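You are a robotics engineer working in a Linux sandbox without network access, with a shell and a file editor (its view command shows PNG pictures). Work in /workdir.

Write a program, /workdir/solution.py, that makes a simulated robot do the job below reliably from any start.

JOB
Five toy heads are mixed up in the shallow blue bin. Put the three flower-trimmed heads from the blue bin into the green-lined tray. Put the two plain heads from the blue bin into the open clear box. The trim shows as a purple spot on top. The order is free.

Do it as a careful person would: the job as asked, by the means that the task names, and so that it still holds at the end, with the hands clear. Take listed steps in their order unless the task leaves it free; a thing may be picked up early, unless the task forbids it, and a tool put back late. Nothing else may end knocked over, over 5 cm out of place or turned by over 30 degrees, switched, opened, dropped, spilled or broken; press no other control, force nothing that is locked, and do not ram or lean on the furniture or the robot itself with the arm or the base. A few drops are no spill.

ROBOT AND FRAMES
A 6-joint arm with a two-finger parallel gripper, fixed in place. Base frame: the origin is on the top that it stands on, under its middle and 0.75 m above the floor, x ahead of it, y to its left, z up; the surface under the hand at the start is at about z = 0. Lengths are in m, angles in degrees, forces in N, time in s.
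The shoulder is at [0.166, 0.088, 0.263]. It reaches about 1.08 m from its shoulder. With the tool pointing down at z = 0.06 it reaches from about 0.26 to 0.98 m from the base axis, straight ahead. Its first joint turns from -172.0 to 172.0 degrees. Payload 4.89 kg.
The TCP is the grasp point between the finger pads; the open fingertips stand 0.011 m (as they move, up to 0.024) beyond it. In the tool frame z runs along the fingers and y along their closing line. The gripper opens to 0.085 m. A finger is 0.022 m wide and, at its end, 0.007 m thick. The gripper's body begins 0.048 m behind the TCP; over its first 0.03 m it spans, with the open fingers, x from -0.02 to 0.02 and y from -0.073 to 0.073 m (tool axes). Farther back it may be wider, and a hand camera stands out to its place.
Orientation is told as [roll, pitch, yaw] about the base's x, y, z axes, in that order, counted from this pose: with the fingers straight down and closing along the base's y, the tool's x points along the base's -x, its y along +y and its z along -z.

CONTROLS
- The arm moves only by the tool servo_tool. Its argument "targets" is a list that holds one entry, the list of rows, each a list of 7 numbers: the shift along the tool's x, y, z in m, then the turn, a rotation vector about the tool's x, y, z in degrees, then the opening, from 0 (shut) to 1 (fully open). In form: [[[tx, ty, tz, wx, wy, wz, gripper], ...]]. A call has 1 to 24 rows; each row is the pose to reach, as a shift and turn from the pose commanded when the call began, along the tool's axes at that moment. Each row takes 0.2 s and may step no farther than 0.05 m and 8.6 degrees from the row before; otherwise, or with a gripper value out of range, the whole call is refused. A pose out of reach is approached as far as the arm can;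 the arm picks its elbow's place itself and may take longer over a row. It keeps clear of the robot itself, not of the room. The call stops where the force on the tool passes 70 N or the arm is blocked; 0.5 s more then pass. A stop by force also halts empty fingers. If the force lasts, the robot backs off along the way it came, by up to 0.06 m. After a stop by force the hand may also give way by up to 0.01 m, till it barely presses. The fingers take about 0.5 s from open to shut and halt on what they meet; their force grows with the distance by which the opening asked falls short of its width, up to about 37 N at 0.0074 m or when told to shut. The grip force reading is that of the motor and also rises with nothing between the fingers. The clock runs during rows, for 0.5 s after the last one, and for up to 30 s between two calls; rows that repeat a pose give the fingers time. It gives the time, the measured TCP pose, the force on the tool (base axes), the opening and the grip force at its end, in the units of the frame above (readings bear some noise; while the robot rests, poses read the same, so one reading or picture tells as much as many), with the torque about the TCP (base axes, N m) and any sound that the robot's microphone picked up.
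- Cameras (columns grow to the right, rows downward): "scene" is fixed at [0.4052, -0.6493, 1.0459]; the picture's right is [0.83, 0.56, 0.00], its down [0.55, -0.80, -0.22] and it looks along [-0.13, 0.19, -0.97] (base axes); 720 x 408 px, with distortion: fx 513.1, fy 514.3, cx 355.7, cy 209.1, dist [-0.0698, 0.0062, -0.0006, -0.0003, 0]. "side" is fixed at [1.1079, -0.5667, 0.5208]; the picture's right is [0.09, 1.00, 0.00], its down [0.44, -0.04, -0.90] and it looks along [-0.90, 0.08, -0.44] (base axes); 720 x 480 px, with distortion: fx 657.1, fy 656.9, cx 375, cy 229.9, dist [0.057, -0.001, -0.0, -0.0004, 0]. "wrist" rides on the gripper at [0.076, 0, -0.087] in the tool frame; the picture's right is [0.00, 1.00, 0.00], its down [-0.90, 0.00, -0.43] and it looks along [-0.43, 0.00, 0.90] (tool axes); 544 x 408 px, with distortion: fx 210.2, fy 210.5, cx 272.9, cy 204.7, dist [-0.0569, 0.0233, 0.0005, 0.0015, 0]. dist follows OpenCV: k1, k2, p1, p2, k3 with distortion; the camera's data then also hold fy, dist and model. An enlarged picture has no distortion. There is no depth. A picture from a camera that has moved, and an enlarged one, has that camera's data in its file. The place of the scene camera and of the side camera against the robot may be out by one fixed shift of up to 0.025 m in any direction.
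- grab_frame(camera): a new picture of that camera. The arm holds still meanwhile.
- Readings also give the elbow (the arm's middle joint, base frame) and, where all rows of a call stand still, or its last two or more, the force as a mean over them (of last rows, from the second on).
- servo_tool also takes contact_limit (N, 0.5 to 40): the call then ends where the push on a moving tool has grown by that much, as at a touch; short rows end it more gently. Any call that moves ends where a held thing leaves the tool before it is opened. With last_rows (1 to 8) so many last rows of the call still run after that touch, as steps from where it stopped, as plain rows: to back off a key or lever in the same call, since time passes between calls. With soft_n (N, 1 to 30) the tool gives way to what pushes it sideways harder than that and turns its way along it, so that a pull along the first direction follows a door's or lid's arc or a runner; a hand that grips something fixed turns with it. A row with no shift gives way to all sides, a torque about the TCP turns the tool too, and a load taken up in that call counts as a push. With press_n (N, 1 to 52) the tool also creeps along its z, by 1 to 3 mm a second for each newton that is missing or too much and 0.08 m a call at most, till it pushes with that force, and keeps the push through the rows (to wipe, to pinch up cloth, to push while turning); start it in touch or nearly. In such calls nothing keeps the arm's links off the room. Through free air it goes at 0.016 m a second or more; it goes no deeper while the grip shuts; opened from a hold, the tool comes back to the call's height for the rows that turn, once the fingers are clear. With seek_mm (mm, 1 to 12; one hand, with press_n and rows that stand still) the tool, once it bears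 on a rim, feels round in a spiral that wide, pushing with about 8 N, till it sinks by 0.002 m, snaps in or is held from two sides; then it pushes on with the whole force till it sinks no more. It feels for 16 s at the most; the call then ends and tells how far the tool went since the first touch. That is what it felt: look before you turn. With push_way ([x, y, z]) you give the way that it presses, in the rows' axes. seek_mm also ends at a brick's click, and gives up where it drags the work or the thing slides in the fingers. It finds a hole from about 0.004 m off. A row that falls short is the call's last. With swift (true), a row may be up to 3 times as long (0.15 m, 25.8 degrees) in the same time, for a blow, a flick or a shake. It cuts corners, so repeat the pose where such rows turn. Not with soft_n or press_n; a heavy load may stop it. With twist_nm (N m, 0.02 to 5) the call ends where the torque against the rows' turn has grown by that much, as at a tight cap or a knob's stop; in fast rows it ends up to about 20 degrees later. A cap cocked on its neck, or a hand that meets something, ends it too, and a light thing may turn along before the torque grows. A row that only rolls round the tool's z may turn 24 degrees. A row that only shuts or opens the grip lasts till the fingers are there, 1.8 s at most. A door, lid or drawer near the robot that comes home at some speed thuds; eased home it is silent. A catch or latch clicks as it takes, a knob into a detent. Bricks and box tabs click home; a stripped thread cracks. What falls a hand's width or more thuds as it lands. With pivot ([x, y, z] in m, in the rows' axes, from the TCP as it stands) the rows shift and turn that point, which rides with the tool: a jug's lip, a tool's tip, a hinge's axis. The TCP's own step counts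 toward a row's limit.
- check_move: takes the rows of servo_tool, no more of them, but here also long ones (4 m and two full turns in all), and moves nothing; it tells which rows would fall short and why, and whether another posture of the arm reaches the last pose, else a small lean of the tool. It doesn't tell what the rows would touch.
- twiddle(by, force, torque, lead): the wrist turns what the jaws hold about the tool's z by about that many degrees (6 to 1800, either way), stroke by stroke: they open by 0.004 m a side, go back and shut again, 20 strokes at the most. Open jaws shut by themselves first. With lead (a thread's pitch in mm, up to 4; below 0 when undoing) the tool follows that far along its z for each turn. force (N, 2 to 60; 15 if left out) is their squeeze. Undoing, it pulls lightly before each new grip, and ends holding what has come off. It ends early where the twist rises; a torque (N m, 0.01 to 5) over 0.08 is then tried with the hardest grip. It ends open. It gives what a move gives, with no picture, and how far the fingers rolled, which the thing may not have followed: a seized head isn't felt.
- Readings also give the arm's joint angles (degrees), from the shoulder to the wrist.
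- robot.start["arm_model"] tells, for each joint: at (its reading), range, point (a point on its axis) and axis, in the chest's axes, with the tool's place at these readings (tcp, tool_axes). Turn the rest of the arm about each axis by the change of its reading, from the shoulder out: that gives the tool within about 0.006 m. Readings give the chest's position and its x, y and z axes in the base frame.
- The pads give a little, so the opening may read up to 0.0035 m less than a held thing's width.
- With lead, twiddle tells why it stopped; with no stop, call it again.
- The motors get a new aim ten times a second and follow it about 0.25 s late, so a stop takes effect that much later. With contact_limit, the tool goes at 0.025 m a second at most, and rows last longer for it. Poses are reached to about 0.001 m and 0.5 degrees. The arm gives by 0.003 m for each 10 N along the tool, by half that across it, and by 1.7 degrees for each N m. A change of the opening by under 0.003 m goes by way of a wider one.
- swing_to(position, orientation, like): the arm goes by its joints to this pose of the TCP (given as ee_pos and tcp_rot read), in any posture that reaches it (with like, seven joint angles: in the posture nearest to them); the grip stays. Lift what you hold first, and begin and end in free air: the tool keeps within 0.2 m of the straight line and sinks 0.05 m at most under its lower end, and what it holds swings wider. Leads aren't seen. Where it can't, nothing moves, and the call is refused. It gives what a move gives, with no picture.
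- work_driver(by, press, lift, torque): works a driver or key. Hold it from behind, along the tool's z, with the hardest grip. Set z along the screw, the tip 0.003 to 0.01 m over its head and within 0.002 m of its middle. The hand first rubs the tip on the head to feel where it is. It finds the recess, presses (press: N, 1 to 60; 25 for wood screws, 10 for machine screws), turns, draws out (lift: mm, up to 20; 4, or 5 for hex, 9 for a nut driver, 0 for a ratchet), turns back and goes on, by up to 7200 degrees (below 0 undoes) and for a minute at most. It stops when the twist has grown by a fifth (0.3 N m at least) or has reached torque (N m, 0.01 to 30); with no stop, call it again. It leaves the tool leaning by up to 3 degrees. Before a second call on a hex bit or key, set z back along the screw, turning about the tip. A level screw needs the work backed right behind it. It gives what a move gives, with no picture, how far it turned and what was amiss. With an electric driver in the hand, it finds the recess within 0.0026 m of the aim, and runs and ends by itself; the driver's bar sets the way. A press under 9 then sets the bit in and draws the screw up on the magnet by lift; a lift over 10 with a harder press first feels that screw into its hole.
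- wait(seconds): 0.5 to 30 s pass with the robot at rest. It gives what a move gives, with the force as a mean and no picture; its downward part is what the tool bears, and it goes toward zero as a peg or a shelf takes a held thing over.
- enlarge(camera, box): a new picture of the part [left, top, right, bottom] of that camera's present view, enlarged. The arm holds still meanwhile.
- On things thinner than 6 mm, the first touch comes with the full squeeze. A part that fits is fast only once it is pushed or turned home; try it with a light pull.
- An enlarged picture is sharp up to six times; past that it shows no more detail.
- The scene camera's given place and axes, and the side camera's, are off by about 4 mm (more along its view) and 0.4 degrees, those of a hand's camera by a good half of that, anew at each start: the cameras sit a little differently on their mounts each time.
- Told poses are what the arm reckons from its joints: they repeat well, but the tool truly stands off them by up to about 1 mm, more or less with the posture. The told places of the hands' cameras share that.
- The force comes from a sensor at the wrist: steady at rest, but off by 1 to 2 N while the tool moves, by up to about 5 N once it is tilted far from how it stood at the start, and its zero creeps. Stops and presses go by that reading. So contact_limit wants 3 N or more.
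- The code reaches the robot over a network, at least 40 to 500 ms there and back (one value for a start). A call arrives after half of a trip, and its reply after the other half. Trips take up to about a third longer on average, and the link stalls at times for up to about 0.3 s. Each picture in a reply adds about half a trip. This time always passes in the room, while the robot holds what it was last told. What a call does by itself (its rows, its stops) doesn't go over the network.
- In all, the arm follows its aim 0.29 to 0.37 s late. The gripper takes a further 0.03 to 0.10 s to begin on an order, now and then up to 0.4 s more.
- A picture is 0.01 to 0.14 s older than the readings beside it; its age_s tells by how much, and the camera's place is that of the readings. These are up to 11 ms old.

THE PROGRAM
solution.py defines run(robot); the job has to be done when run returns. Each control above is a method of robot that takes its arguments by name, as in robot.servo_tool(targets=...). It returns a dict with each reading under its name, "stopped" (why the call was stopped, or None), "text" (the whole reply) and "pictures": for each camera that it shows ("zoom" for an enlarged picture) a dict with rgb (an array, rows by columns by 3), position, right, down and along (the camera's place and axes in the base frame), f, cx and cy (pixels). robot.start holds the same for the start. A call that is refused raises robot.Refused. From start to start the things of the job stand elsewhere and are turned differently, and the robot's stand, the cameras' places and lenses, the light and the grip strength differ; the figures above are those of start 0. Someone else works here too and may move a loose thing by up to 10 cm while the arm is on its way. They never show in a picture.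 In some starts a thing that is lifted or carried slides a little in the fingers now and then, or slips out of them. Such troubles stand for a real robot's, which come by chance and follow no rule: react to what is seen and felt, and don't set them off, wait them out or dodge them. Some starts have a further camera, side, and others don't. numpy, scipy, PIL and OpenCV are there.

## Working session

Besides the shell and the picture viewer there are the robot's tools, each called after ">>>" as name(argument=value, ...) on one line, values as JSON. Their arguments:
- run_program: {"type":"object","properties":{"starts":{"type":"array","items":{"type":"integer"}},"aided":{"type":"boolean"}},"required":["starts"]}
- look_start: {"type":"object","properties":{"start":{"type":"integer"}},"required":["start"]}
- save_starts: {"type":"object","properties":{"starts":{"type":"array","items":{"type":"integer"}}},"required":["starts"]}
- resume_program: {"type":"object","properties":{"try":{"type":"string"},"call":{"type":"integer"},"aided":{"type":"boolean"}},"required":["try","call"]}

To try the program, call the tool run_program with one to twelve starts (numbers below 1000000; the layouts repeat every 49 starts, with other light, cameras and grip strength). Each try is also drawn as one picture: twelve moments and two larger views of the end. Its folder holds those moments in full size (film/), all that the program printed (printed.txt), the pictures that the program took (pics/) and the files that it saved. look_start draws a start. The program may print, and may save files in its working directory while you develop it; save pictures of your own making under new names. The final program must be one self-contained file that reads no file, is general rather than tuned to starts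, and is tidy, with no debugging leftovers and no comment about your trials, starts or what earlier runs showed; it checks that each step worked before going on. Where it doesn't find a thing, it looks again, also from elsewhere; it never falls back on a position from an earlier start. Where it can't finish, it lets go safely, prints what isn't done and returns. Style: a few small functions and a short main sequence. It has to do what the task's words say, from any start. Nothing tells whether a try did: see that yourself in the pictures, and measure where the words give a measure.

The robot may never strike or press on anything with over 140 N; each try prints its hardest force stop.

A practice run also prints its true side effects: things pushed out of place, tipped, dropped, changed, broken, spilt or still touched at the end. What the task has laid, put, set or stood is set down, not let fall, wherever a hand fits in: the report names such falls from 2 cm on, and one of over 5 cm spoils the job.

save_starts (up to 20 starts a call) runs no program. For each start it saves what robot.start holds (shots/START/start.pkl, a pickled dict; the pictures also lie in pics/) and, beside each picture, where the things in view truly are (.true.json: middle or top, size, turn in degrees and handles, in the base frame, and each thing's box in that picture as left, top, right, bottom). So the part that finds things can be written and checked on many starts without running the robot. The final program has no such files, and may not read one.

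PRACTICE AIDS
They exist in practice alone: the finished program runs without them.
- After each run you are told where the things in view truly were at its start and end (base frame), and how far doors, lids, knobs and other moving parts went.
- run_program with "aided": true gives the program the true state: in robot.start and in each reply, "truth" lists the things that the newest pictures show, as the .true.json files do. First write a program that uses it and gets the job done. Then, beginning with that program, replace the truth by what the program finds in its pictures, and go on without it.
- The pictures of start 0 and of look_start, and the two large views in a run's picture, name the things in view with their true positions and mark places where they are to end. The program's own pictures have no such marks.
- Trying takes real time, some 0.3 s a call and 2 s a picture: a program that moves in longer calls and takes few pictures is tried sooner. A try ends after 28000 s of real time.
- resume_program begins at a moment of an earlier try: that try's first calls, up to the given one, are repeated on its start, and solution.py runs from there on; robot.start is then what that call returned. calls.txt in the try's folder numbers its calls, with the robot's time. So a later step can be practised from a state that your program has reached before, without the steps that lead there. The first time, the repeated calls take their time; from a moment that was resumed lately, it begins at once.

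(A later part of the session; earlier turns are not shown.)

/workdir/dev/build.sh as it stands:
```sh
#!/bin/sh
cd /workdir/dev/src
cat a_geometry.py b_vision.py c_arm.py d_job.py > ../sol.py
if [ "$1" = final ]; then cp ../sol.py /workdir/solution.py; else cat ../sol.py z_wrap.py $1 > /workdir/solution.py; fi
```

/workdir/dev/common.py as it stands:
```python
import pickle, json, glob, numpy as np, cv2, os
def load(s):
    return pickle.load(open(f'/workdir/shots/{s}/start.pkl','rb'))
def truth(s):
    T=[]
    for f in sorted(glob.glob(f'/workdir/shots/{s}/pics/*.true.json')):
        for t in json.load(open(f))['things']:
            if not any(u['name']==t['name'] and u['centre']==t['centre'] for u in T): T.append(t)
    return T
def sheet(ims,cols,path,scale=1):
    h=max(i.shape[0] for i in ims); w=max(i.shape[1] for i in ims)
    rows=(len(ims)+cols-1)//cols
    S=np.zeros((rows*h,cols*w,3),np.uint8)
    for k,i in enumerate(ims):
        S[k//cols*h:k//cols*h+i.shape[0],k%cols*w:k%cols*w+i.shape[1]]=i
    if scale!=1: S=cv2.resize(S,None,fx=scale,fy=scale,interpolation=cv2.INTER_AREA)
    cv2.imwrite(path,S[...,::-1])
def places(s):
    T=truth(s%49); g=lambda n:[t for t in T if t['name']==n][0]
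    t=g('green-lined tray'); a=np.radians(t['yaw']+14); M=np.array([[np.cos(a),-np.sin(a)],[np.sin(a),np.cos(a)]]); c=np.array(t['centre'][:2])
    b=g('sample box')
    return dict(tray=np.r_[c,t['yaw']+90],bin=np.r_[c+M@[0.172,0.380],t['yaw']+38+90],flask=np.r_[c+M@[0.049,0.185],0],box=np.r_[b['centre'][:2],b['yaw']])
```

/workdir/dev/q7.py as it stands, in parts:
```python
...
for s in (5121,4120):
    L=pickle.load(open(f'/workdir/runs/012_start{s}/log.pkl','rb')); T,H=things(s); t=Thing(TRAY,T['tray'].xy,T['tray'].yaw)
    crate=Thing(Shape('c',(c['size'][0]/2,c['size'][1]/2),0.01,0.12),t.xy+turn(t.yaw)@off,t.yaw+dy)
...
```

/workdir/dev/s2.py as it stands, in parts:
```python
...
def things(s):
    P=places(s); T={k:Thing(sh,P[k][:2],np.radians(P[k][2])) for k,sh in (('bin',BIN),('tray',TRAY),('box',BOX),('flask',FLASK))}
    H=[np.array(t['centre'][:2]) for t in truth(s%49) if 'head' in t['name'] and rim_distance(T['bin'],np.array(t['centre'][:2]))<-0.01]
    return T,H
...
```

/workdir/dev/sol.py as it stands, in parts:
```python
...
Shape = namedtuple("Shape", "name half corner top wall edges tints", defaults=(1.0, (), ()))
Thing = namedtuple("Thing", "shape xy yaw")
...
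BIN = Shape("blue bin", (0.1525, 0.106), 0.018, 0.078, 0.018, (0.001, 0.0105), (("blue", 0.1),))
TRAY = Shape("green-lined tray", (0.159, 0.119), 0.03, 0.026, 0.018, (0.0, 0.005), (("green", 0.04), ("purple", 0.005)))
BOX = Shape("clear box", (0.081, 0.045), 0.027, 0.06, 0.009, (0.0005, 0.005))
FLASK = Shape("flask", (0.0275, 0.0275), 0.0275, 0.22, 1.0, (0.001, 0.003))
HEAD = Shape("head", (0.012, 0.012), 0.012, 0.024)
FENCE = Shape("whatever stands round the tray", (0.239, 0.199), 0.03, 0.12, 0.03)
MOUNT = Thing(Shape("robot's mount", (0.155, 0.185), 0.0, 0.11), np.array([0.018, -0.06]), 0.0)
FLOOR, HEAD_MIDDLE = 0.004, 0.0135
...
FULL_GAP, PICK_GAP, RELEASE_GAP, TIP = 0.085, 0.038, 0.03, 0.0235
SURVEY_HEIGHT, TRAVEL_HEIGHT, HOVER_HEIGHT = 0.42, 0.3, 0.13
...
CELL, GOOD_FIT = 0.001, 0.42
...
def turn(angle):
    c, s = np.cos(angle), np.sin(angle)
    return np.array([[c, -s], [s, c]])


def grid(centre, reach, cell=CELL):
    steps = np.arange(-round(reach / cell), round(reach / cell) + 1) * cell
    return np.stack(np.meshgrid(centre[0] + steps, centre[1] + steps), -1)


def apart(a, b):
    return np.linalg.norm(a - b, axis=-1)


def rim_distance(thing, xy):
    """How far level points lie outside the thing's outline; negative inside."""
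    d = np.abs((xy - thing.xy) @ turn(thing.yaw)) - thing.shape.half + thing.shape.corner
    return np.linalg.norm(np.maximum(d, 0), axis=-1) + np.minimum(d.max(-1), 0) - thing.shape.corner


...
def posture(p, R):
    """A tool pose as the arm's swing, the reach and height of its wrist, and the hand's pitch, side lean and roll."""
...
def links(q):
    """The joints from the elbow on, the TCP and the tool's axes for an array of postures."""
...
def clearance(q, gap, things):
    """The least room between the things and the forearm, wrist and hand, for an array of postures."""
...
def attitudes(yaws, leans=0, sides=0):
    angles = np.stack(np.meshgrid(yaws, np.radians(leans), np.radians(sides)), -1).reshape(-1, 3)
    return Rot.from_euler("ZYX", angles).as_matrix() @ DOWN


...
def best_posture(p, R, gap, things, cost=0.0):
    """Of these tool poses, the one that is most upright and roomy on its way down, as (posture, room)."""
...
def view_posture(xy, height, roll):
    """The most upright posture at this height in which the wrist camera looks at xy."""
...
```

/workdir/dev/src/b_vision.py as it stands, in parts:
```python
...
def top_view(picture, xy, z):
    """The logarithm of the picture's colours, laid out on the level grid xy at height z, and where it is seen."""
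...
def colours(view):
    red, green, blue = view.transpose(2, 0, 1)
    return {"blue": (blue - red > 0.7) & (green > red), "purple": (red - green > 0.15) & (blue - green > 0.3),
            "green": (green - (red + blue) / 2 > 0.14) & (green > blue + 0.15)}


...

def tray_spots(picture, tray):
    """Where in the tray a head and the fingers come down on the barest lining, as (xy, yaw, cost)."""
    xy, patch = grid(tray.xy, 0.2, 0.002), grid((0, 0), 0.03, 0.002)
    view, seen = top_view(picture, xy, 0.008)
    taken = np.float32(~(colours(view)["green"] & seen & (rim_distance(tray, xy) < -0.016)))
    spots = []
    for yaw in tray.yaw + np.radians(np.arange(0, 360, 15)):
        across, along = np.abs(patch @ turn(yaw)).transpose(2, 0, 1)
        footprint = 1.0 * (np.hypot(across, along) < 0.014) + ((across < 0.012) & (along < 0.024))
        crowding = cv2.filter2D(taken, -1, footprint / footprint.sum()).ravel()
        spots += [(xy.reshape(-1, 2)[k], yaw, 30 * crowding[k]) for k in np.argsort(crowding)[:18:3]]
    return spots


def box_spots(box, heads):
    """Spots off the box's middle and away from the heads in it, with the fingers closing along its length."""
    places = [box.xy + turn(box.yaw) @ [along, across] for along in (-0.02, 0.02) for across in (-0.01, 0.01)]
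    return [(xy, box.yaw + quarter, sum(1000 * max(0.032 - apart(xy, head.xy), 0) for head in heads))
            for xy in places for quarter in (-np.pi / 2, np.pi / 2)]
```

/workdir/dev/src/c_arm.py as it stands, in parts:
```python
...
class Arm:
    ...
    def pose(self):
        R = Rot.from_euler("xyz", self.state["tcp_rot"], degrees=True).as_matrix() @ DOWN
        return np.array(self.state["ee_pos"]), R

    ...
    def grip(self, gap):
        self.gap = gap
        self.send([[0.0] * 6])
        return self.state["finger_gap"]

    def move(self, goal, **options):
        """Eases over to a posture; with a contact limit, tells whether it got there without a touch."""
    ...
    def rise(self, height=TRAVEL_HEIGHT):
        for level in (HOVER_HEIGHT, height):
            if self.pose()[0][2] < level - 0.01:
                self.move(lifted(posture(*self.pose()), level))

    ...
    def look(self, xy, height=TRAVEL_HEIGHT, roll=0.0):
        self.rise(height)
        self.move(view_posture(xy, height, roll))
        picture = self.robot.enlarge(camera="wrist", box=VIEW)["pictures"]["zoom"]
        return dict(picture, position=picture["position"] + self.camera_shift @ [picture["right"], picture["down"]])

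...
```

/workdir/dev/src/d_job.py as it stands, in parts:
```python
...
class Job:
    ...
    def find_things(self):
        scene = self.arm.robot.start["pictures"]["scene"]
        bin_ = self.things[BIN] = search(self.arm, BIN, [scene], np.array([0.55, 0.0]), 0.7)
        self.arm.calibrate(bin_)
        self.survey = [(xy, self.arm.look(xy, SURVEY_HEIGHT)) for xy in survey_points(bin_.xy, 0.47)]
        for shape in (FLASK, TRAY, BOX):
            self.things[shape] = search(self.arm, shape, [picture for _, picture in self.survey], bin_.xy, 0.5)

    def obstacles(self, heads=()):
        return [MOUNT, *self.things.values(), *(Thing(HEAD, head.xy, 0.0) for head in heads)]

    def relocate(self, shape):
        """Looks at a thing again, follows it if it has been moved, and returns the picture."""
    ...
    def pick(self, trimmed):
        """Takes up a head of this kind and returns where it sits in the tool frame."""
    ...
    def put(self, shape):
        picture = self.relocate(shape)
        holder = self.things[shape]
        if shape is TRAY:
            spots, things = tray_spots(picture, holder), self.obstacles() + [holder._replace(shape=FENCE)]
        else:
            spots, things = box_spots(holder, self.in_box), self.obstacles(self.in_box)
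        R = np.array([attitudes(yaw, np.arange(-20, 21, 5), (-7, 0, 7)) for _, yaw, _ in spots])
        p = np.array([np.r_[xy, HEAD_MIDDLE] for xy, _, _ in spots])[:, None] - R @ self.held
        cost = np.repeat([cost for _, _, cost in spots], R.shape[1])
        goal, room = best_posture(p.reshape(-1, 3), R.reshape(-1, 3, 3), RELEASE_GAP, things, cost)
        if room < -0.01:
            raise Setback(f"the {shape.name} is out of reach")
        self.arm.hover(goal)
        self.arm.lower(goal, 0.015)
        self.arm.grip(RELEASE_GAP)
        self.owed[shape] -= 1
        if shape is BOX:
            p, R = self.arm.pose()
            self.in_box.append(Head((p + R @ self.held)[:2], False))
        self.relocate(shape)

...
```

```bash
cd /workdir/dev/src; python3 - <<'E'
s=open('b_vision.py').read()
i=s.index('def tray_spots'); j=s.index('def box_spots')
s=s[:i]+'''def tray_spots(picture, tray):
    """Where in the tray a head and the fingers have the most bare lining round them, as (xy, yaw, cost)."""
    xy, patch = grid(tray.xy, 0.2), grid((0, 0), 0.026)
    view, seen = top_view(picture, xy, HEAD_MIDDLE)
    bare = cv2.medianBlur(np.uint8(colours(view)["green"] & seen & (rim_distance(tray, xy) < -0.016)), 3)
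    room = CELL * (cv2.distanceTransform(bare, cv2.DIST_L2, 5) - cv2.distanceTransform(1 - bare, cv2.DIST_L2, 5))
    places, spots = xy[::3, ::3].reshape(-1, 2), []
    for yaw in tray.yaw + np.radians(np.arange(0, 180, 15)):
        across, along = np.abs(patch @ turn(yaw)).transpose(2, 0, 1)
        footprint = (np.hypot(across, along) < 0.013) | (across < 0.011) & (along < 0.022)
        least = cv2.erode(room, np.uint8(footprint))[::3, ::3].ravel()
        spots += [(places[k], yaw + half, -1500 * min(least[k], 0.006))
                  for k in np.argsort(-least)[:8] for half in (0, np.pi)]
    return spots


'''+s[j:]
open('b_vision.py','w').write(s)
s=open('a_geometry.py').read()
s=s.replace('(0.239, 0.199), 0.03, 0.12, 0.03)','(0.215, 0.175), 0.03, 0.12, 0.06)')
open('a_geometry.py','w').write(s)
E
../build.sh; cd ..; cat > q8.py <<'E'
import time,sys,pickle
from sol import *
from common import *
from s2 import things
ims=[]
for d in sorted(glob.glob('/workdir/runs/012_*')):
    s=int(d.split('start')[1]); L=pickle.load(open(d+'/log.pkl','rb')); T,H=things(s); out=[]
    for i,l in enumerate(L):
        if l[0]=='pic': pic=l[2]
        if l[0]=='fit' and 'tray' in l[1]: t=Thing(TRAY,l[3],l[4])
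        if l[0]=='plan' and L[i-1][0]=='fit' and 'tray' in L[i-1][1]:
            t0=time.time(); spots=tray_spots(pic,t); held=np.array([0,0,0.0155])
            R = np.array([attitudes(yaw, np.arange(-20, 21, 5), (-7, 0, 7)) for _, yaw, _ in spots])
            p = np.array([np.r_[xy, HEAD_MIDDLE] for xy, _, _ in spots])[:, None] - R @ held
            cost = np.repeat([c for _, _, c in spots], R.shape[1])
            q, room = best_posture(p.reshape(-1, 3), R.reshape(-1, 3, 3), RELEASE_GAP, [t._replace(shape=FENCE),Thing(FLASK,T['flask'].xy,0)], cost)
            _,p,R=links(q[None]); tt=T['tray']; crate=Thing(Shape('c',(0.132,0.206),0.01,0.12),tt.xy+turn(tt.yaw)@[-0.111,0.28],tt.yaw+np.radians(-75))
            out.append('r%.0f l%.0f crate%.0f tray%.0f'%(room*1000,np.degrees(np.arccos(min(1,-R[0,2,2]))),clearance(q[None],0.03,[crate])[0]*1000,clearance(q[None],0.03,[Thing(TRAY,tt.xy,tt.yaw)])[0]*1000))
            c=p[0]+R[0]@held; xy=grid((0,0),0.05,0.0004)@turn(np.arctan2(R[0,1,1],R[0,0,1])).T+c[:2]; v,_=top_view(pic,xy,0.0135); im=(np.exp(v)-15).clip(0,255).astype(np.uint8).copy()
            cv2.circle(im,(125,125),30,(255,0,0),1)
            for k in(-1,1): cv2.rectangle(im,(125+k*28,98),(125+k*46,152),(255,0,0),1)
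            ims.append(im)
    print(s,' | '.join(out),'%.1fs'%(time.time()-t0))
sheet(ims,9,'d.png',0.7)
E
python3 q8.py
```

```text
10126 r10 l5 crate88 tray10 | r18 l10 crate95 tray10 | r18 l10 crate76 tray10 0.4s
1117 r12 l5 crate89 tray12 | r17 l10 crate96 tray13 | r16 l10 crate75 tray11 0.4s
2118 r12 l10 crate70 tray7 | r14 l10 crate75 tray6 | r15 l10 crate75 tray7 0.3s
3119 r17 l10 crate74 tray6 | r11 l9 crate14 tray10 | r13 l10 crate96 tray9 0.4s
4120 r16 l10 crate70 tray8 | r14 l10 crate75 tray7 | r14 l10 crate75 tray9 0.4s
5121 r11 l15 crate48 tray13 | r18 l10 crate75 tray12 | r17 l10 crate74 tray11 | r18 l10 crate75 tray11 0.4s
6122 r13 l12 crate63 tray7 | r13 l10 crate75 tray8 | r13 l10 crate75 tray8 0.4s
7123 r12 l5 crate89 tray11 | r19 l10 crate97 tray12 | r12 l7 crate91 tray12 0.4s
8124 r18 l10 crate71 tray10 | r13 l10 crate70 tray10 | r14 l10 crate75 tray11 | r14 l10 crate75 tray11 0.4s
9125 r16 l10 crate70 tray8 | r13 l10 crate75 tray8 | r13 l10 crate75 tray8 | r13 l10 crate75 tray8 0.4s
```

View /workdir/dev/d.png

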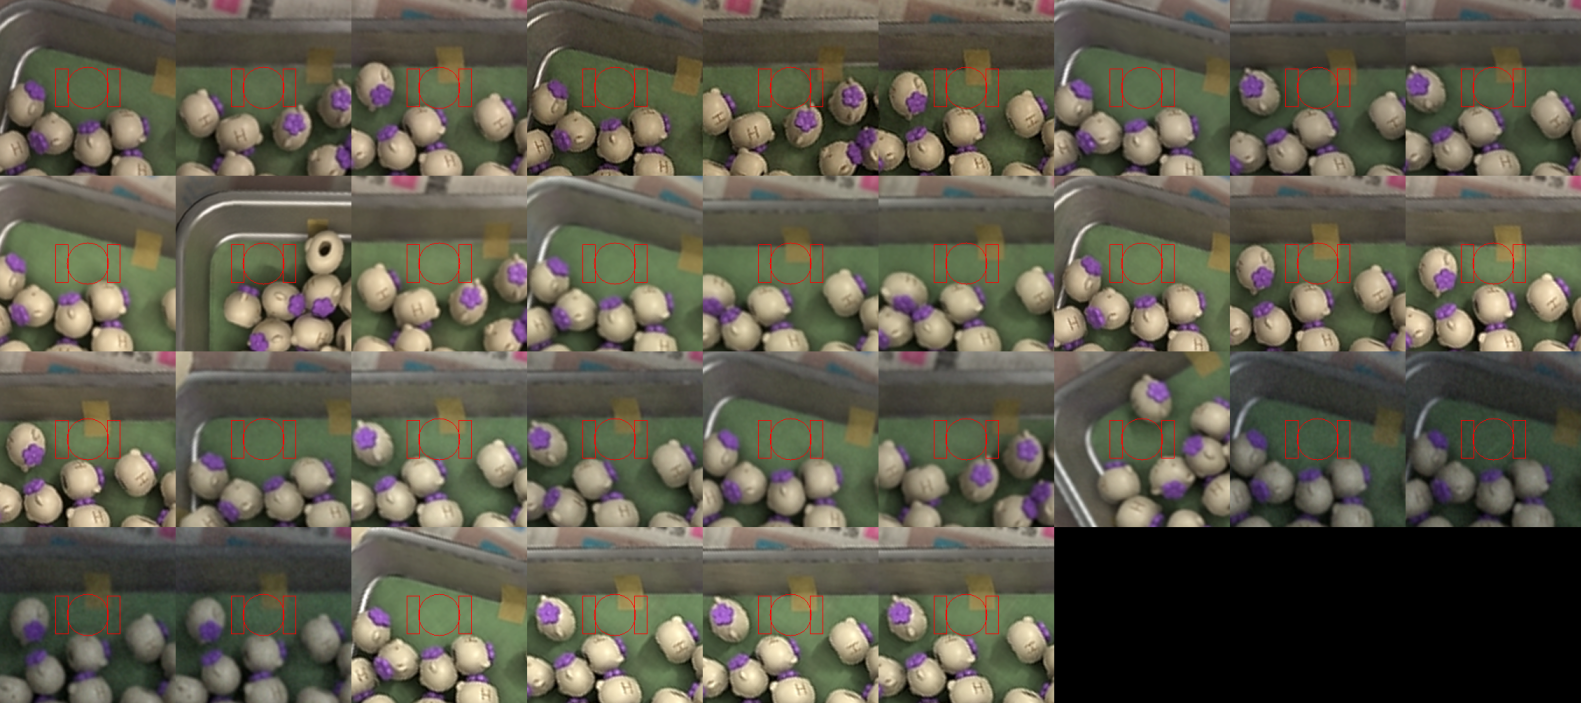

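```bash
cd /workdir/dev/src; python3 - <<'E'
s=open('d_job.py').read()
s=s.replace("self.obstacles() + [holder._replace(shape=FENCE)]","[thing for thing in self.obstacles() if thing is not holder] + [holder._replace(shape=FENCE)]")
open('d_job.py','w').write(s)
E
cat > x_drop.py <<'E'

def _run(robot):
    job = Job(robot); job.find_things(); a = job.arm
    rng = np.random.default_rng(int(abs(robot.start['ee_pos'][0]) * 1e4))
    job.relocate(TRAY); job.relocate(BOX)
    for k in range(5):
        shape = TRAY if k < 3 else BOX
        try: job.pick(shape is TRAY)
        except Setback as e: print(e); continue
        a.rise(); q0, q1 = posture(*a.pose()), view_posture(job.things[shape].xy, TRAVEL_HEIGHT, 0.0); f = rng.uniform(0.35, 1.0)
        a.move(q0 + f * (q1 - q0)); print('drop', shape.name, np.round(a.pose()[0][:2], 2)); a.grip(0.035)
    job.relocate(TRAY); job.relocate(BOX); job.relocate(BIN)
    def again():
        for xy, _ in job.survey: a.look(xy, SURVEY_HEIGHT)
    again()
E
../build.sh x_drop.py
```

```text
(no output)
```

>>> run_program(starts=[200,201,202,203,204,205], aided=true)

```text
start 200: the program ran to its end; ended at 354 s after 146 calls; force stops 0; side effects: trimmed was dropped, not set down; spare trimmed was dropped, not set down; spare head was dropped, not set down; spare trimmed was dropped, not set down; spare head was dropped, not set down; flower-trimmed head was let fall 27 cm into its place; picture: runs/013_start200/film.png
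truly, at the start (base frame, m): flower-trimmed head middle [0.516, -0.398, 0.016], turned -1.0 degrees; green-lined tray middle [0.356, -0.728, 0.013], turned -14.0 degrees; flower-trimmed head middle [0.524, -0.264, 0.015], turned -1.0 degrees; flower-trimmed head middle [0.556, -0.337, 0.016], turned 0.0 degrees; plain toy head middle [0.587, -0.411, 0.013], turned 0.0 degrees; sample box middle [0.239, -0.291, 0.03], turned 138.0 degrees; plain toy head middle [0.485, -0.324, 0.014], turned 0.0 degrees
truly, at the end (base frame, m): flower-trimmed head middle [0.457, -0.57, 0.009], turned 139.0 degrees; green-lined tray middle [0.356, -0.728, 0.013], turned -14.0 degrees; flower-trimmed head middle [0.418, -0.724, 0.012], turned 76.0 degrees; flower-trimmed head middle [0.454, -0.631, 0.029], turned -129.0 degrees; plain toy head middle [0.252, -0.319, 0.013], turned -172.0 degrees; sample box middle [0.239, -0.291, 0.03], turned 138.0 degrees; plain toy head middle [0.423, -0.401, 0.009], turned -2.0 degrees; dial middle [0.85, -0.205, 0.048], turned to 0.0 degrees (shut 0.0, open 355.0); plain toy head middle [0.823, -0.532, 0.036], turned -106.0 degrees; plain toy head middle [0.769, -0.54, 0.043], turned 15.0 degrees; plain toy head middle [0.771, -0.52, 0.033], turned 72.0 degrees; plain toy head middle [0.725, -0.53, 0.048], turned -55.0 degrees; plain toy head middle [0.802, -0.545, 0.038], turned 22.0 degrees; plain toy head middle [0.755, -0.508, 0.029], turned -151.0 degrees; plain toy head middle [0.799, -0.529, 0.029], turned 168.0 degrees; plain toy head middle [0.745, -0.54, 0.044], turned -177.0 degrees
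truly, parts that move: dial turns from 0 (shut) to 355 (open) degrees: 0 at the start, 0 to 0 on the way, 0 at the end; bench scale tare button slides from 0 (shut) to 2 (open) mm: -0 at the start, -0 to -0 on the way, -0 at the end
drop green-lined tray [ 0.47 -0.64]
drop green-lined tray [ 0.48 -0.56]
drop green-lined tray [ 0.4  -0.73]
drop clear box [ 0.31 -0.34]
drop clear box [ 0.26 -0.33]
t 354 cpu 27 pics 46 drawn 0

start 201: the program ran to its end; ended at 303 s after 136 calls; force stops 0; side effects: spare trimmed was dropped, not set down; trimmed was dropped, not set down; spare head was dropped, not set down; spare trimmed was dropped, not set down; spare head was dropped, not set down; flower-trimmed head was let fall 26 cm into its place; picture: runs/013_start201/film.png
truly, at the start (base frame, m): flower-trimmed head middle [0.932, -0.293, 0.016], turned -46.0 degrees; green-lined tray middle [0.586, -0.413, 0.013], turned -59.0 degrees; flower-trimmed head middle [1.033, -0.203, 0.015], turned -46.0 degrees; flower-trimmed head middle [1.003, -0.278, 0.016], turned -45.0 degrees; plain toy head middle [0.974, -0.352, 0.013], turned -45.0 degrees; sample box middle [0.856, 0.019, 0.03], turned -119.0 degrees; plain toy head middle [0.962, -0.218, 0.014], turned -45.0 degrees; bench scale middle [0.633, 0.124, 0.009], turned 135.0 degrees; desk fan vanes middle [0.433, 0.33, 0.265], turned to 0.0 degrees (shut 0.0, open 180.0); bench scale tare button middle [0.655, 0.224, 0.019], slid to -0.0 (shut 0.0, open 0.002); bear cub figure middle [0.449, -0.095, 0.04], turned 80.0 degrees; tyre bag middle [0.739, -0.164, 0.025]; flask lid middle [0.751, -0.316, 0.197], turned -45.0 degrees; bear cub figure middle [0.457, -0.109, 0.033],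 turned -72.0 degrees; bear cub figure middle [0.5, -0.164, 0.036], turned 175.0 degrees; bear cub figure middle [0.487, -0.146, 0.031], turned -59.0 degrees
truly, at the end (base frame, m): flower-trimmed head middle [0.704, -0.453, 0.017], turned -156.0 degrees; green-lined tray middle [0.586, -0.413, 0.013], turned -59.0 degrees; flower-trimmed head middle [0.695, -0.407, 0.029], turned -54.0 degrees; flower-trimmed head middle [0.542, -0.538, 0.014], turned -38.0 degrees; plain toy head middle [0.937, -0.345, 0.013], turned -174.0 degrees; sample box middle [0.856, 0.019, 0.03], turned -119.0 degrees; plain toy head middle [1.4, -0.255, 0.008], turned -115.0 degrees
truly, parts that move: desk fan vanes turns from 0 (shut) to 180 (open) degrees: 0 at the start, 0 to 0 on the way, 0 at the end; bench scale tare button slides from 0 (shut) to 2 (open) mm: -0 at the start, -0 to -0 on the way, -0 at the end
drop green-lined tray [ 0.75 -0.42]
drop green-lined tray [ 0.7 -0.4]
drop green-lined tray [ 0.67 -0.41]
drop clear box [ 0.9  -0.01]
drop clear box [ 0.91 -0.1 ]
t 303 cpu 21 pics 37 drawn 1

start 202: the program ran to its end; ended at 338 s after 145 calls; force stops 0; side effects: spare head was dropped, not set down; spare head was dropped, not set down; spare trimmed was dropped, not set down; spare trimmed was dropped, not set down; trimmed was dropped, not set down; flower-trimmed head was let fall 24 cm into its place; picture: runs/013_start202/film.png
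truly, at the start (base frame, m): flower-trimmed head middle [0.516, -0.398, 0.016], turned -1.0 degrees; green-lined tray middle [0.356, -0.728, 0.013], turned -14.0 degrees; flower-trimmed head middle [0.524, -0.264, 0.015], turned -1.0 degrees; flower-trimmed head middle [0.556, -0.337, 0.016], turned 0.0 degrees; plain toy head middle [0.587, -0.411, 0.013], turned 0.0 degrees; sample box middle [0.241, -0.296, 0.03], turned -129.0 degrees; plain toy head middle [0.485, -0.324, 0.014], turned 0.0 degrees; shallow bin middle [0.528, -0.348, 0.039], turned 24.0 degrees; flask lid middle [0.405, -0.543, 0.197], turned 0.0 degrees; liner sheet middle [0.538, -0.343, 0.013], its own corners [[0.5, -0.503, 0.005], [0.664, -0.431, 0.054], [0.559, -0.192, 0.052], [0.396, -0.263, 0.005]], 93% lying open; vacuum flask middle [0.405, -0.543, 0.1], turned 0.0 degrees; tyre bag middle [0.288, -0.443, 0.025]; plain toy head middle [0.593, -0.515, 0.031], turned 180.0 degrees; plain toy head middle [0.562, -0.525, 0.019], turned 33.0 degrees; plastic flower middle [0.449, -0.529, 0.002], turned 16.0 degrees; plain toy head middle [0.578, -0.534, 0.028], turned 123.0 degrees
truly, at the end (base frame, m): flower-trimmed head middle [0.387, -0.807, 0.028], turned 38.0 degrees; green-lined tray middle [0.356, -0.728, 0.013], turned -14.0 degrees; flower-trimmed head middle [0.287, -0.858, 0.031], turned 157.0 degrees; flower-trimmed head middle [0.342, -0.453, 0.011], turned -13.0 degrees; plain toy head middle [0.362, -0.384, 0.009], turned -58.0 degrees; sample box middle [0.241, -0.296, 0.03], turned -129.0 degrees; plain toy head middle [0.308, -0.301, 0.008], turned 76.0 degrees; dial middle [0.85, -0.205, 0.048], turned to 0.0 degrees (shut 0.0, open 355.0); plain toy head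 middle [0.823, -0.532, 0.036], turned -106.0 degrees; plain toy head middle [0.769, -0.54, 0.043], turned 15.0 degrees; plain toy head middle [0.771, -0.52, 0.033], turned 72.0 degrees; plain toy head middle [0.725, -0.53, 0.048], turned -55.0 degrees; plain toy head middle [0.802, -0.545, 0.038], turned 22.0 degrees; plain toy head middle [0.755, -0.508, 0.029], turned -151.0 degrees; plain toy head middle [0.799, -0.529, 0.029], turned 168.0 degrees; plain toy head middle [0.745, -0.54, 0.044], turned -177.0 degrees
truly, parts that move: dial turns from 0 (shut) to 355 (open) degrees: 0 at the start, 0 to 0 on the way, 0 at the end; bench scale tare button slides from 0 (shut) to 2 (open) mm: -0 at the start, -0 to -0 on the way, -0 at the end
drop green-lined tray [ 0.52 -0.53]
drop green-lined tray [ 0.43 -0.67]
drop green-lined tray [ 0.38 -0.75]
drop clear box [ 0.32 -0.34]
drop clear box [ 0.36 -0.38]
t 337 cpu 27 pics 46 drawn 0

start 203: the program ran to its end; ended at 336 s after 144 calls; force stops 0; side effects: trimmed was dropped, not set down; spare head was dropped, not set down; spare trimmed was dropped, not set down; spare trimmed was dropped, not set down; flower-trimmed head was let fall 28 cm into its place; flower-trimmed head was let fall 25 cm into its place; picture: runs/013_start203/film.png
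truly, at the start (base frame, m): flower-trimmed head middle [0.516, -0.398, 0.016], turned -1.0 degrees; green-lined tray middle [0.356, -0.728, 0.013], turned -14.0 degrees; flower-trimmed head middle [0.524, -0.264, 0.015], turned -1.0 degrees; flower-trimmed head middle [0.556, -0.337, 0.016], turned 0.0 degrees; plain toy head middle [0.587, -0.411, 0.013], turned 0.0 degrees; sample box middle [0.228, -0.272, 0.03], turned -29.0 degrees; plain toy head middle [0.485, -0.324, 0.014], turned 0.0 degrees; bear cub figure middle [0.035, -0.6, 0.04], turned 125.0 degrees; bear cub figure middle [0.072, -0.636, 0.041], turned 15.0 degrees; bear cub figure middle [0.119, -0.612, 0.036], turned -140.0 degrees; bear cub figure middle [0.007, -0.599, 0.042], turned 118.0 degrees; bear cub figure middle [0.144, -0.64, 0.048], turned 48.0 degrees; bear cub figure middle [0.011, -0.62, 0.043], turned 168.0 degrees; bear cub figure middle [0.028, -0.632, 0.042], turned 14.0 degrees; bear cub figure middle [0.094, -0.636, 0.038], turned 168.0 degrees; bear cub figure middle [0.065, -0.616, 0.033], turned -69.0 degrees
truly, at the end (base frame, m): flower-trimmed head middle [0.448, -0.523, 0.009], turned -147.0 degrees; green-lined tray middle [0.356, -0.728, 0.013], turned -14.0 degrees; flower-trimmed head middle [0.371, -0.748, 0.024], turned 117.0 degrees; flower-trimmed head middle [0.356, -0.77, 0.014], turned 164.0 degrees; plain toy head middle [0.301, -0.354, 0.008], turned -127.0 degrees; sample box middle [0.228, -0.272, 0.03], turned -29.0 degrees; plain toy head middle [0.203, -0.253, 0.014], turned -137.0 degrees; dial middle [0.85, -0.205, 0.048], turned to 0.0 degrees (shut 0.0, open 355.0); plain toy head middle [0.823, -0.532, 0.036], turned -106.0 degrees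; plain toy head middle [0.769, -0.54, 0.043], turned 15.0 degrees; plain toy head middle [0.771, -0.52, 0.033], turned 72.0 degrees; plain toy head middle [0.725, -0.53, 0.048], turned -55.0 degrees; plain toy head middle [0.802, -0.545, 0.038], turned 22.0 degrees; plain toy head middle [0.755, -0.508, 0.029], turned -151.0 degrees; plain toy head middle [0.799, -0.529, 0.029], turned 168.0 degrees; plain toy head middle [0.745, -0.54, 0.044], turned -177.0 degrees
truly, parts that move: dial turns from 0 (shut) to 355 (open) degrees: 0 at the start, 0 to 0 on the way, 0 at the end; bench scale tare button slides from 0 (shut) to 2 (open) mm: -0 at the start, -0 to -0 on the way, -0 at the end
drop green-lined tray [ 0.37 -0.76]
drop green-lined tray [ 0.49 -0.54]
drop green-lined tray [ 0.37 -0.76]
drop clear box [ 0.27 -0.31]
drop clear box [ 0.33 -0.36]
t 336 cpu 27 pics 46 drawn 0

start 204: the program ran to its end; ended at 323 s after 145 calls; force stops 0; side effects: spare trimmed was dropped, not set down; trimmed was dropped, not set down; spare trimmed was dropped, not set down; spare head was dropped, not set down; spare head was dropped, not set down; flower-trimmed head was let fall 27 cm into its place; picture: runs/013_start204/film.png
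truly, at the start (base frame, m): flower-trimmed head middle [0.516, -0.398, 0.016], turned -1.0 degrees; green-lined tray middle [0.356, -0.728, 0.013], turned -14.0 degrees; flower-trimmed head middle [0.524, -0.264, 0.015], turned -1.0 degrees; flower-trimmed head middle [0.556, -0.337, 0.016], turned 0.0 degrees; plain toy head middle [0.587, -0.411, 0.013], turned 0.0 degrees; sample box middle [0.197, -0.301, 0.03], turned 47.0 degrees; plain toy head middle [0.485, -0.324, 0.014], turned 0.0 degrees; flask lid middle [0.405, -0.543, 0.197], turned 0.0 degrees; tyre bag middle [0.288, -0.443, 0.025]; vacuum flask middle [0.405, -0.543, 0.1], turned 0.0 degrees; flower-trimmed head middle [0.313, -0.582, 0.016], turned -37.0 degrees; flower-trimmed head middle [0.295, -0.588, 0.015], turned -118.0 degrees; flower-trimmed head middle [0.352, -0.591, 0.013], turned -16.0 degrees; shallow bin middle [0.528, -0.348, 0.039], turned 24.0 degrees; flower-trimmed head middle [0.32, -0.609, 0.016], turned 19.0 degrees; flower-trimmed head middle [0.375, -0.595, 0.017], turned -155.0 degrees
truly, at the end (base frame, m): flower-trimmed head middle [0.456, -0.72, 0.015], turned 80.0 degrees; green-lined tray middle [0.356, -0.728, 0.013], turned -14.0 degrees; flower-trimmed head middle [0.463, -0.669, 0.016], turned 127.0 degrees; flower-trimmed head middle [0.38, -0.707, 0.022], turned -96.0 degrees; plain toy head middle [0.454, -0.444, 0.01], turned -163.0 degrees; sample box middle [0.197, -0.301, 0.03], turned 47.0 degrees; plain toy head middle [0.195, -0.496, 0.01], turned 171.0 degrees; dial middle [0.85, -0.205, 0.048], turned to 0.0 degrees (shut 0.0, open 355.0); plain toy head middle [0.823, -0.532, 0.036], turned -106.0 degrees; plain toy head middle [0.769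, -0.54, 0.043], turned 15.0 degrees; plain toy head middle [0.771, -0.52, 0.033], turned 72.0 degrees; plain toy head middle [0.725, -0.53, 0.048], turned -55.0 degrees; plain toy head middle [0.802, -0.545, 0.038], turned 22.0 degrees; plain toy head middle [0.755, -0.508, 0.029], turned -151.0 degrees; plain toy head middle [0.799, -0.529, 0.029], turned 168.0 degrees; plain toy head middle [0.745, -0.54, 0.044], turned -177.0 degrees
truly, parts that move: dial turns from 0 (shut) to 355 (open) degrees: 0 at the start, 0 to 0 on the way, 0 at the end; bench scale tare button slides from 0 (shut) to 2 (open) mm: -0 at the start, -0 to -0 on the way, -0 at the end
drop green-lined tray [ 0.4  -0.73]
drop green-lined tray [ 0.41 -0.7 ]
drop green-lined tray [ 0.47 -0.6 ]
drop clear box [ 0.33 -0.36]
drop clear box [ 0.32 -0.4 ]
t 323 cpu 27 pics 46 drawn 0

start 205: the program ran to its end; ended at 322 s after 148 calls; force stops 0; side effects: spare trimmed was dropped, not set down; spare head was dropped, not set down; spare trimmed was dropped, not set down; trimmed was dropped, not set down; spare head was dropped, not set down; flower-trimmed head was let fall 27 cm into its place; picture: runs/013_start205/film.png
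truly, at the start (base frame, m): flower-trimmed head middle [0.516, -0.398, 0.016], turned -1.0 degrees; green-lined tray middle [0.356, -0.728, 0.013], turned -14.0 degrees; flower-trimmed head middle [0.524, -0.264, 0.015], turned -1.0 degrees; flower-trimmed head middle [0.556, -0.337, 0.016], turned 0.0 degrees; plain toy head middle [0.587, -0.411, 0.013], turned 0.0 degrees; sample box middle [0.163, -0.405, 0.03], turned 95.0 degrees; plain toy head middle [0.485, -0.324, 0.014], turned 0.0 degrees; flask lid middle [0.405, -0.543, 0.197], turned 0.0 degrees; tyre bag middle [0.288, -0.443, 0.025]; vacuum flask middle [0.405, -0.543, 0.1], turned 0.0 degrees; flower-trimmed head middle [0.313, -0.582, 0.016], turned -37.0 degrees; flower-trimmed head middle [0.295, -0.588, 0.015], turned -118.0 degrees; bench scale middle [0.01, -0.315, 0.009], turned 180.0 degrees; bear cub figure middle [0.119, -0.597, 0.027], turned -25.0 degrees; bear cub figure middle [0.119, -0.612, 0.036], turned -140.0 degrees; bear cub figure middle [0.144, -0.64, 0.048], turned 48.0 degrees
truly, at the end (base frame, m): flower-trimmed head middle [0.446, -0.672, 0.017], turned -142.0 degrees; green-lined tray middle [0.356, -0.728, 0.013], turned -14.0 degrees; flower-trimmed head middle [0.492, -0.524, 0.01], turned 58.0 degrees; flower-trimmed head middle [0.514, -0.629, 0.009], turned 20.0 degrees; plain toy head middle [0.381, -0.466, 0.009], turned 50.0 degrees; sample box middle [0.163, -0.405, 0.03], turned 95.0 degrees; plain toy head middle [0.234, -0.327, 0.008], turned 125.0 degrees; dial middle [0.85, -0.205, 0.048], turned to 0.0 degrees (shut 0.0, open 355.0); plain toy head middle [0.823, -0.532, 0.036], turned -106.0 degrees; plain toy head middle [0.769, -0.54,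 0.043], turned 15.0 degrees; plain toy head middle [0.771, -0.52, 0.033], turned 72.0 degrees; plain toy head middle [0.725, -0.53, 0.048], turned -55.0 degrees; plain toy head middle [0.802, -0.545, 0.038], turned 22.0 degrees; plain toy head middle [0.755, -0.508, 0.029], turned -151.0 degrees; plain toy head middle [0.799, -0.529, 0.029], turned 168.0 degrees; plain toy head middle [0.745, -0.54, 0.044], turned -177.0 degrees
truly, parts that move: dial turns from 0 (shut) to 355 (open) degrees: 0 at the start, 0 to 0 on the way, 0 at the end
drop green-lined tray [ 0.51 -0.53]
drop green-lined tray [ 0.43 -0.66]
drop green-lined tray [ 0.48 -0.58]
drop clear box [ 0.27 -0.43]
drop clear box [ 0.39 -0.47]
t 322 cpu 28 pics 48 drawn 0
```

```bash
cd /workdir/dev; cat > q9.py <<'E'
import time,sys,pickle
from sol import *
from common import *
END={200:[(0.457,-0.57),(0.252,-0.319),(0.423,-0.401)],202:[(0.342,-0.453),(0.362,-0.384),(0.308,-0.301)],203:[(0.448,-0.523),(0.301,-0.354),(0.203,-0.253)],204:[(0.454,-0.444),(0.195,-0.496)],205:[(0.492,-0.524),(0.514,-0.629),(0.381,-0.466),(0.234,-0.327)]}
def pairs(s):
    L=pickle.load(open(f'/workdir/runs/013_start{s}/log.pkl','rb'))
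    return list(zip([l[2] for l in L if l[0]=='pic' and l[1]=='find_things/look'],[l[2] for l in L if l[0]=='pic' and l[1]=='again/look']))
def foot(p): return (np.array(p['position'])-np.array(p['along'])*p['position'][2]/p['along'][2])[:2]
if __name__=='__main__':
  ims=[]
  for s,E in END.items():
    P=pairs(s)
    for e in E:
        a,b=min(P,key=lambda p:apart(np.array(p[0]['position'][:2]),np.array(e)))
        xy=grid(e,0.05,0.0007); u,_=top_view(a,xy,0.009); v,_=top_view(b,xy,0.009); d=v-u; d-=np.median(d,(0,1))
        g=lambda a:np.dstack([a.clip(0,255)]*3)
        ims.append(np.hstack([(np.exp(v)-15).clip(0,255),g(np.linalg.norm(d,axis=-1)*400),g((d[...,1]-d[...,2])*800+128),g(d.mean(-1)*300+128),g((d[...,0]-d[...,2]-0.25*d[...,1])*600+128)]).astype(np.uint8))
  sheet(ims,2,'d.png',1.1)
E
python3 q9.py
```

```text
(no output)
```

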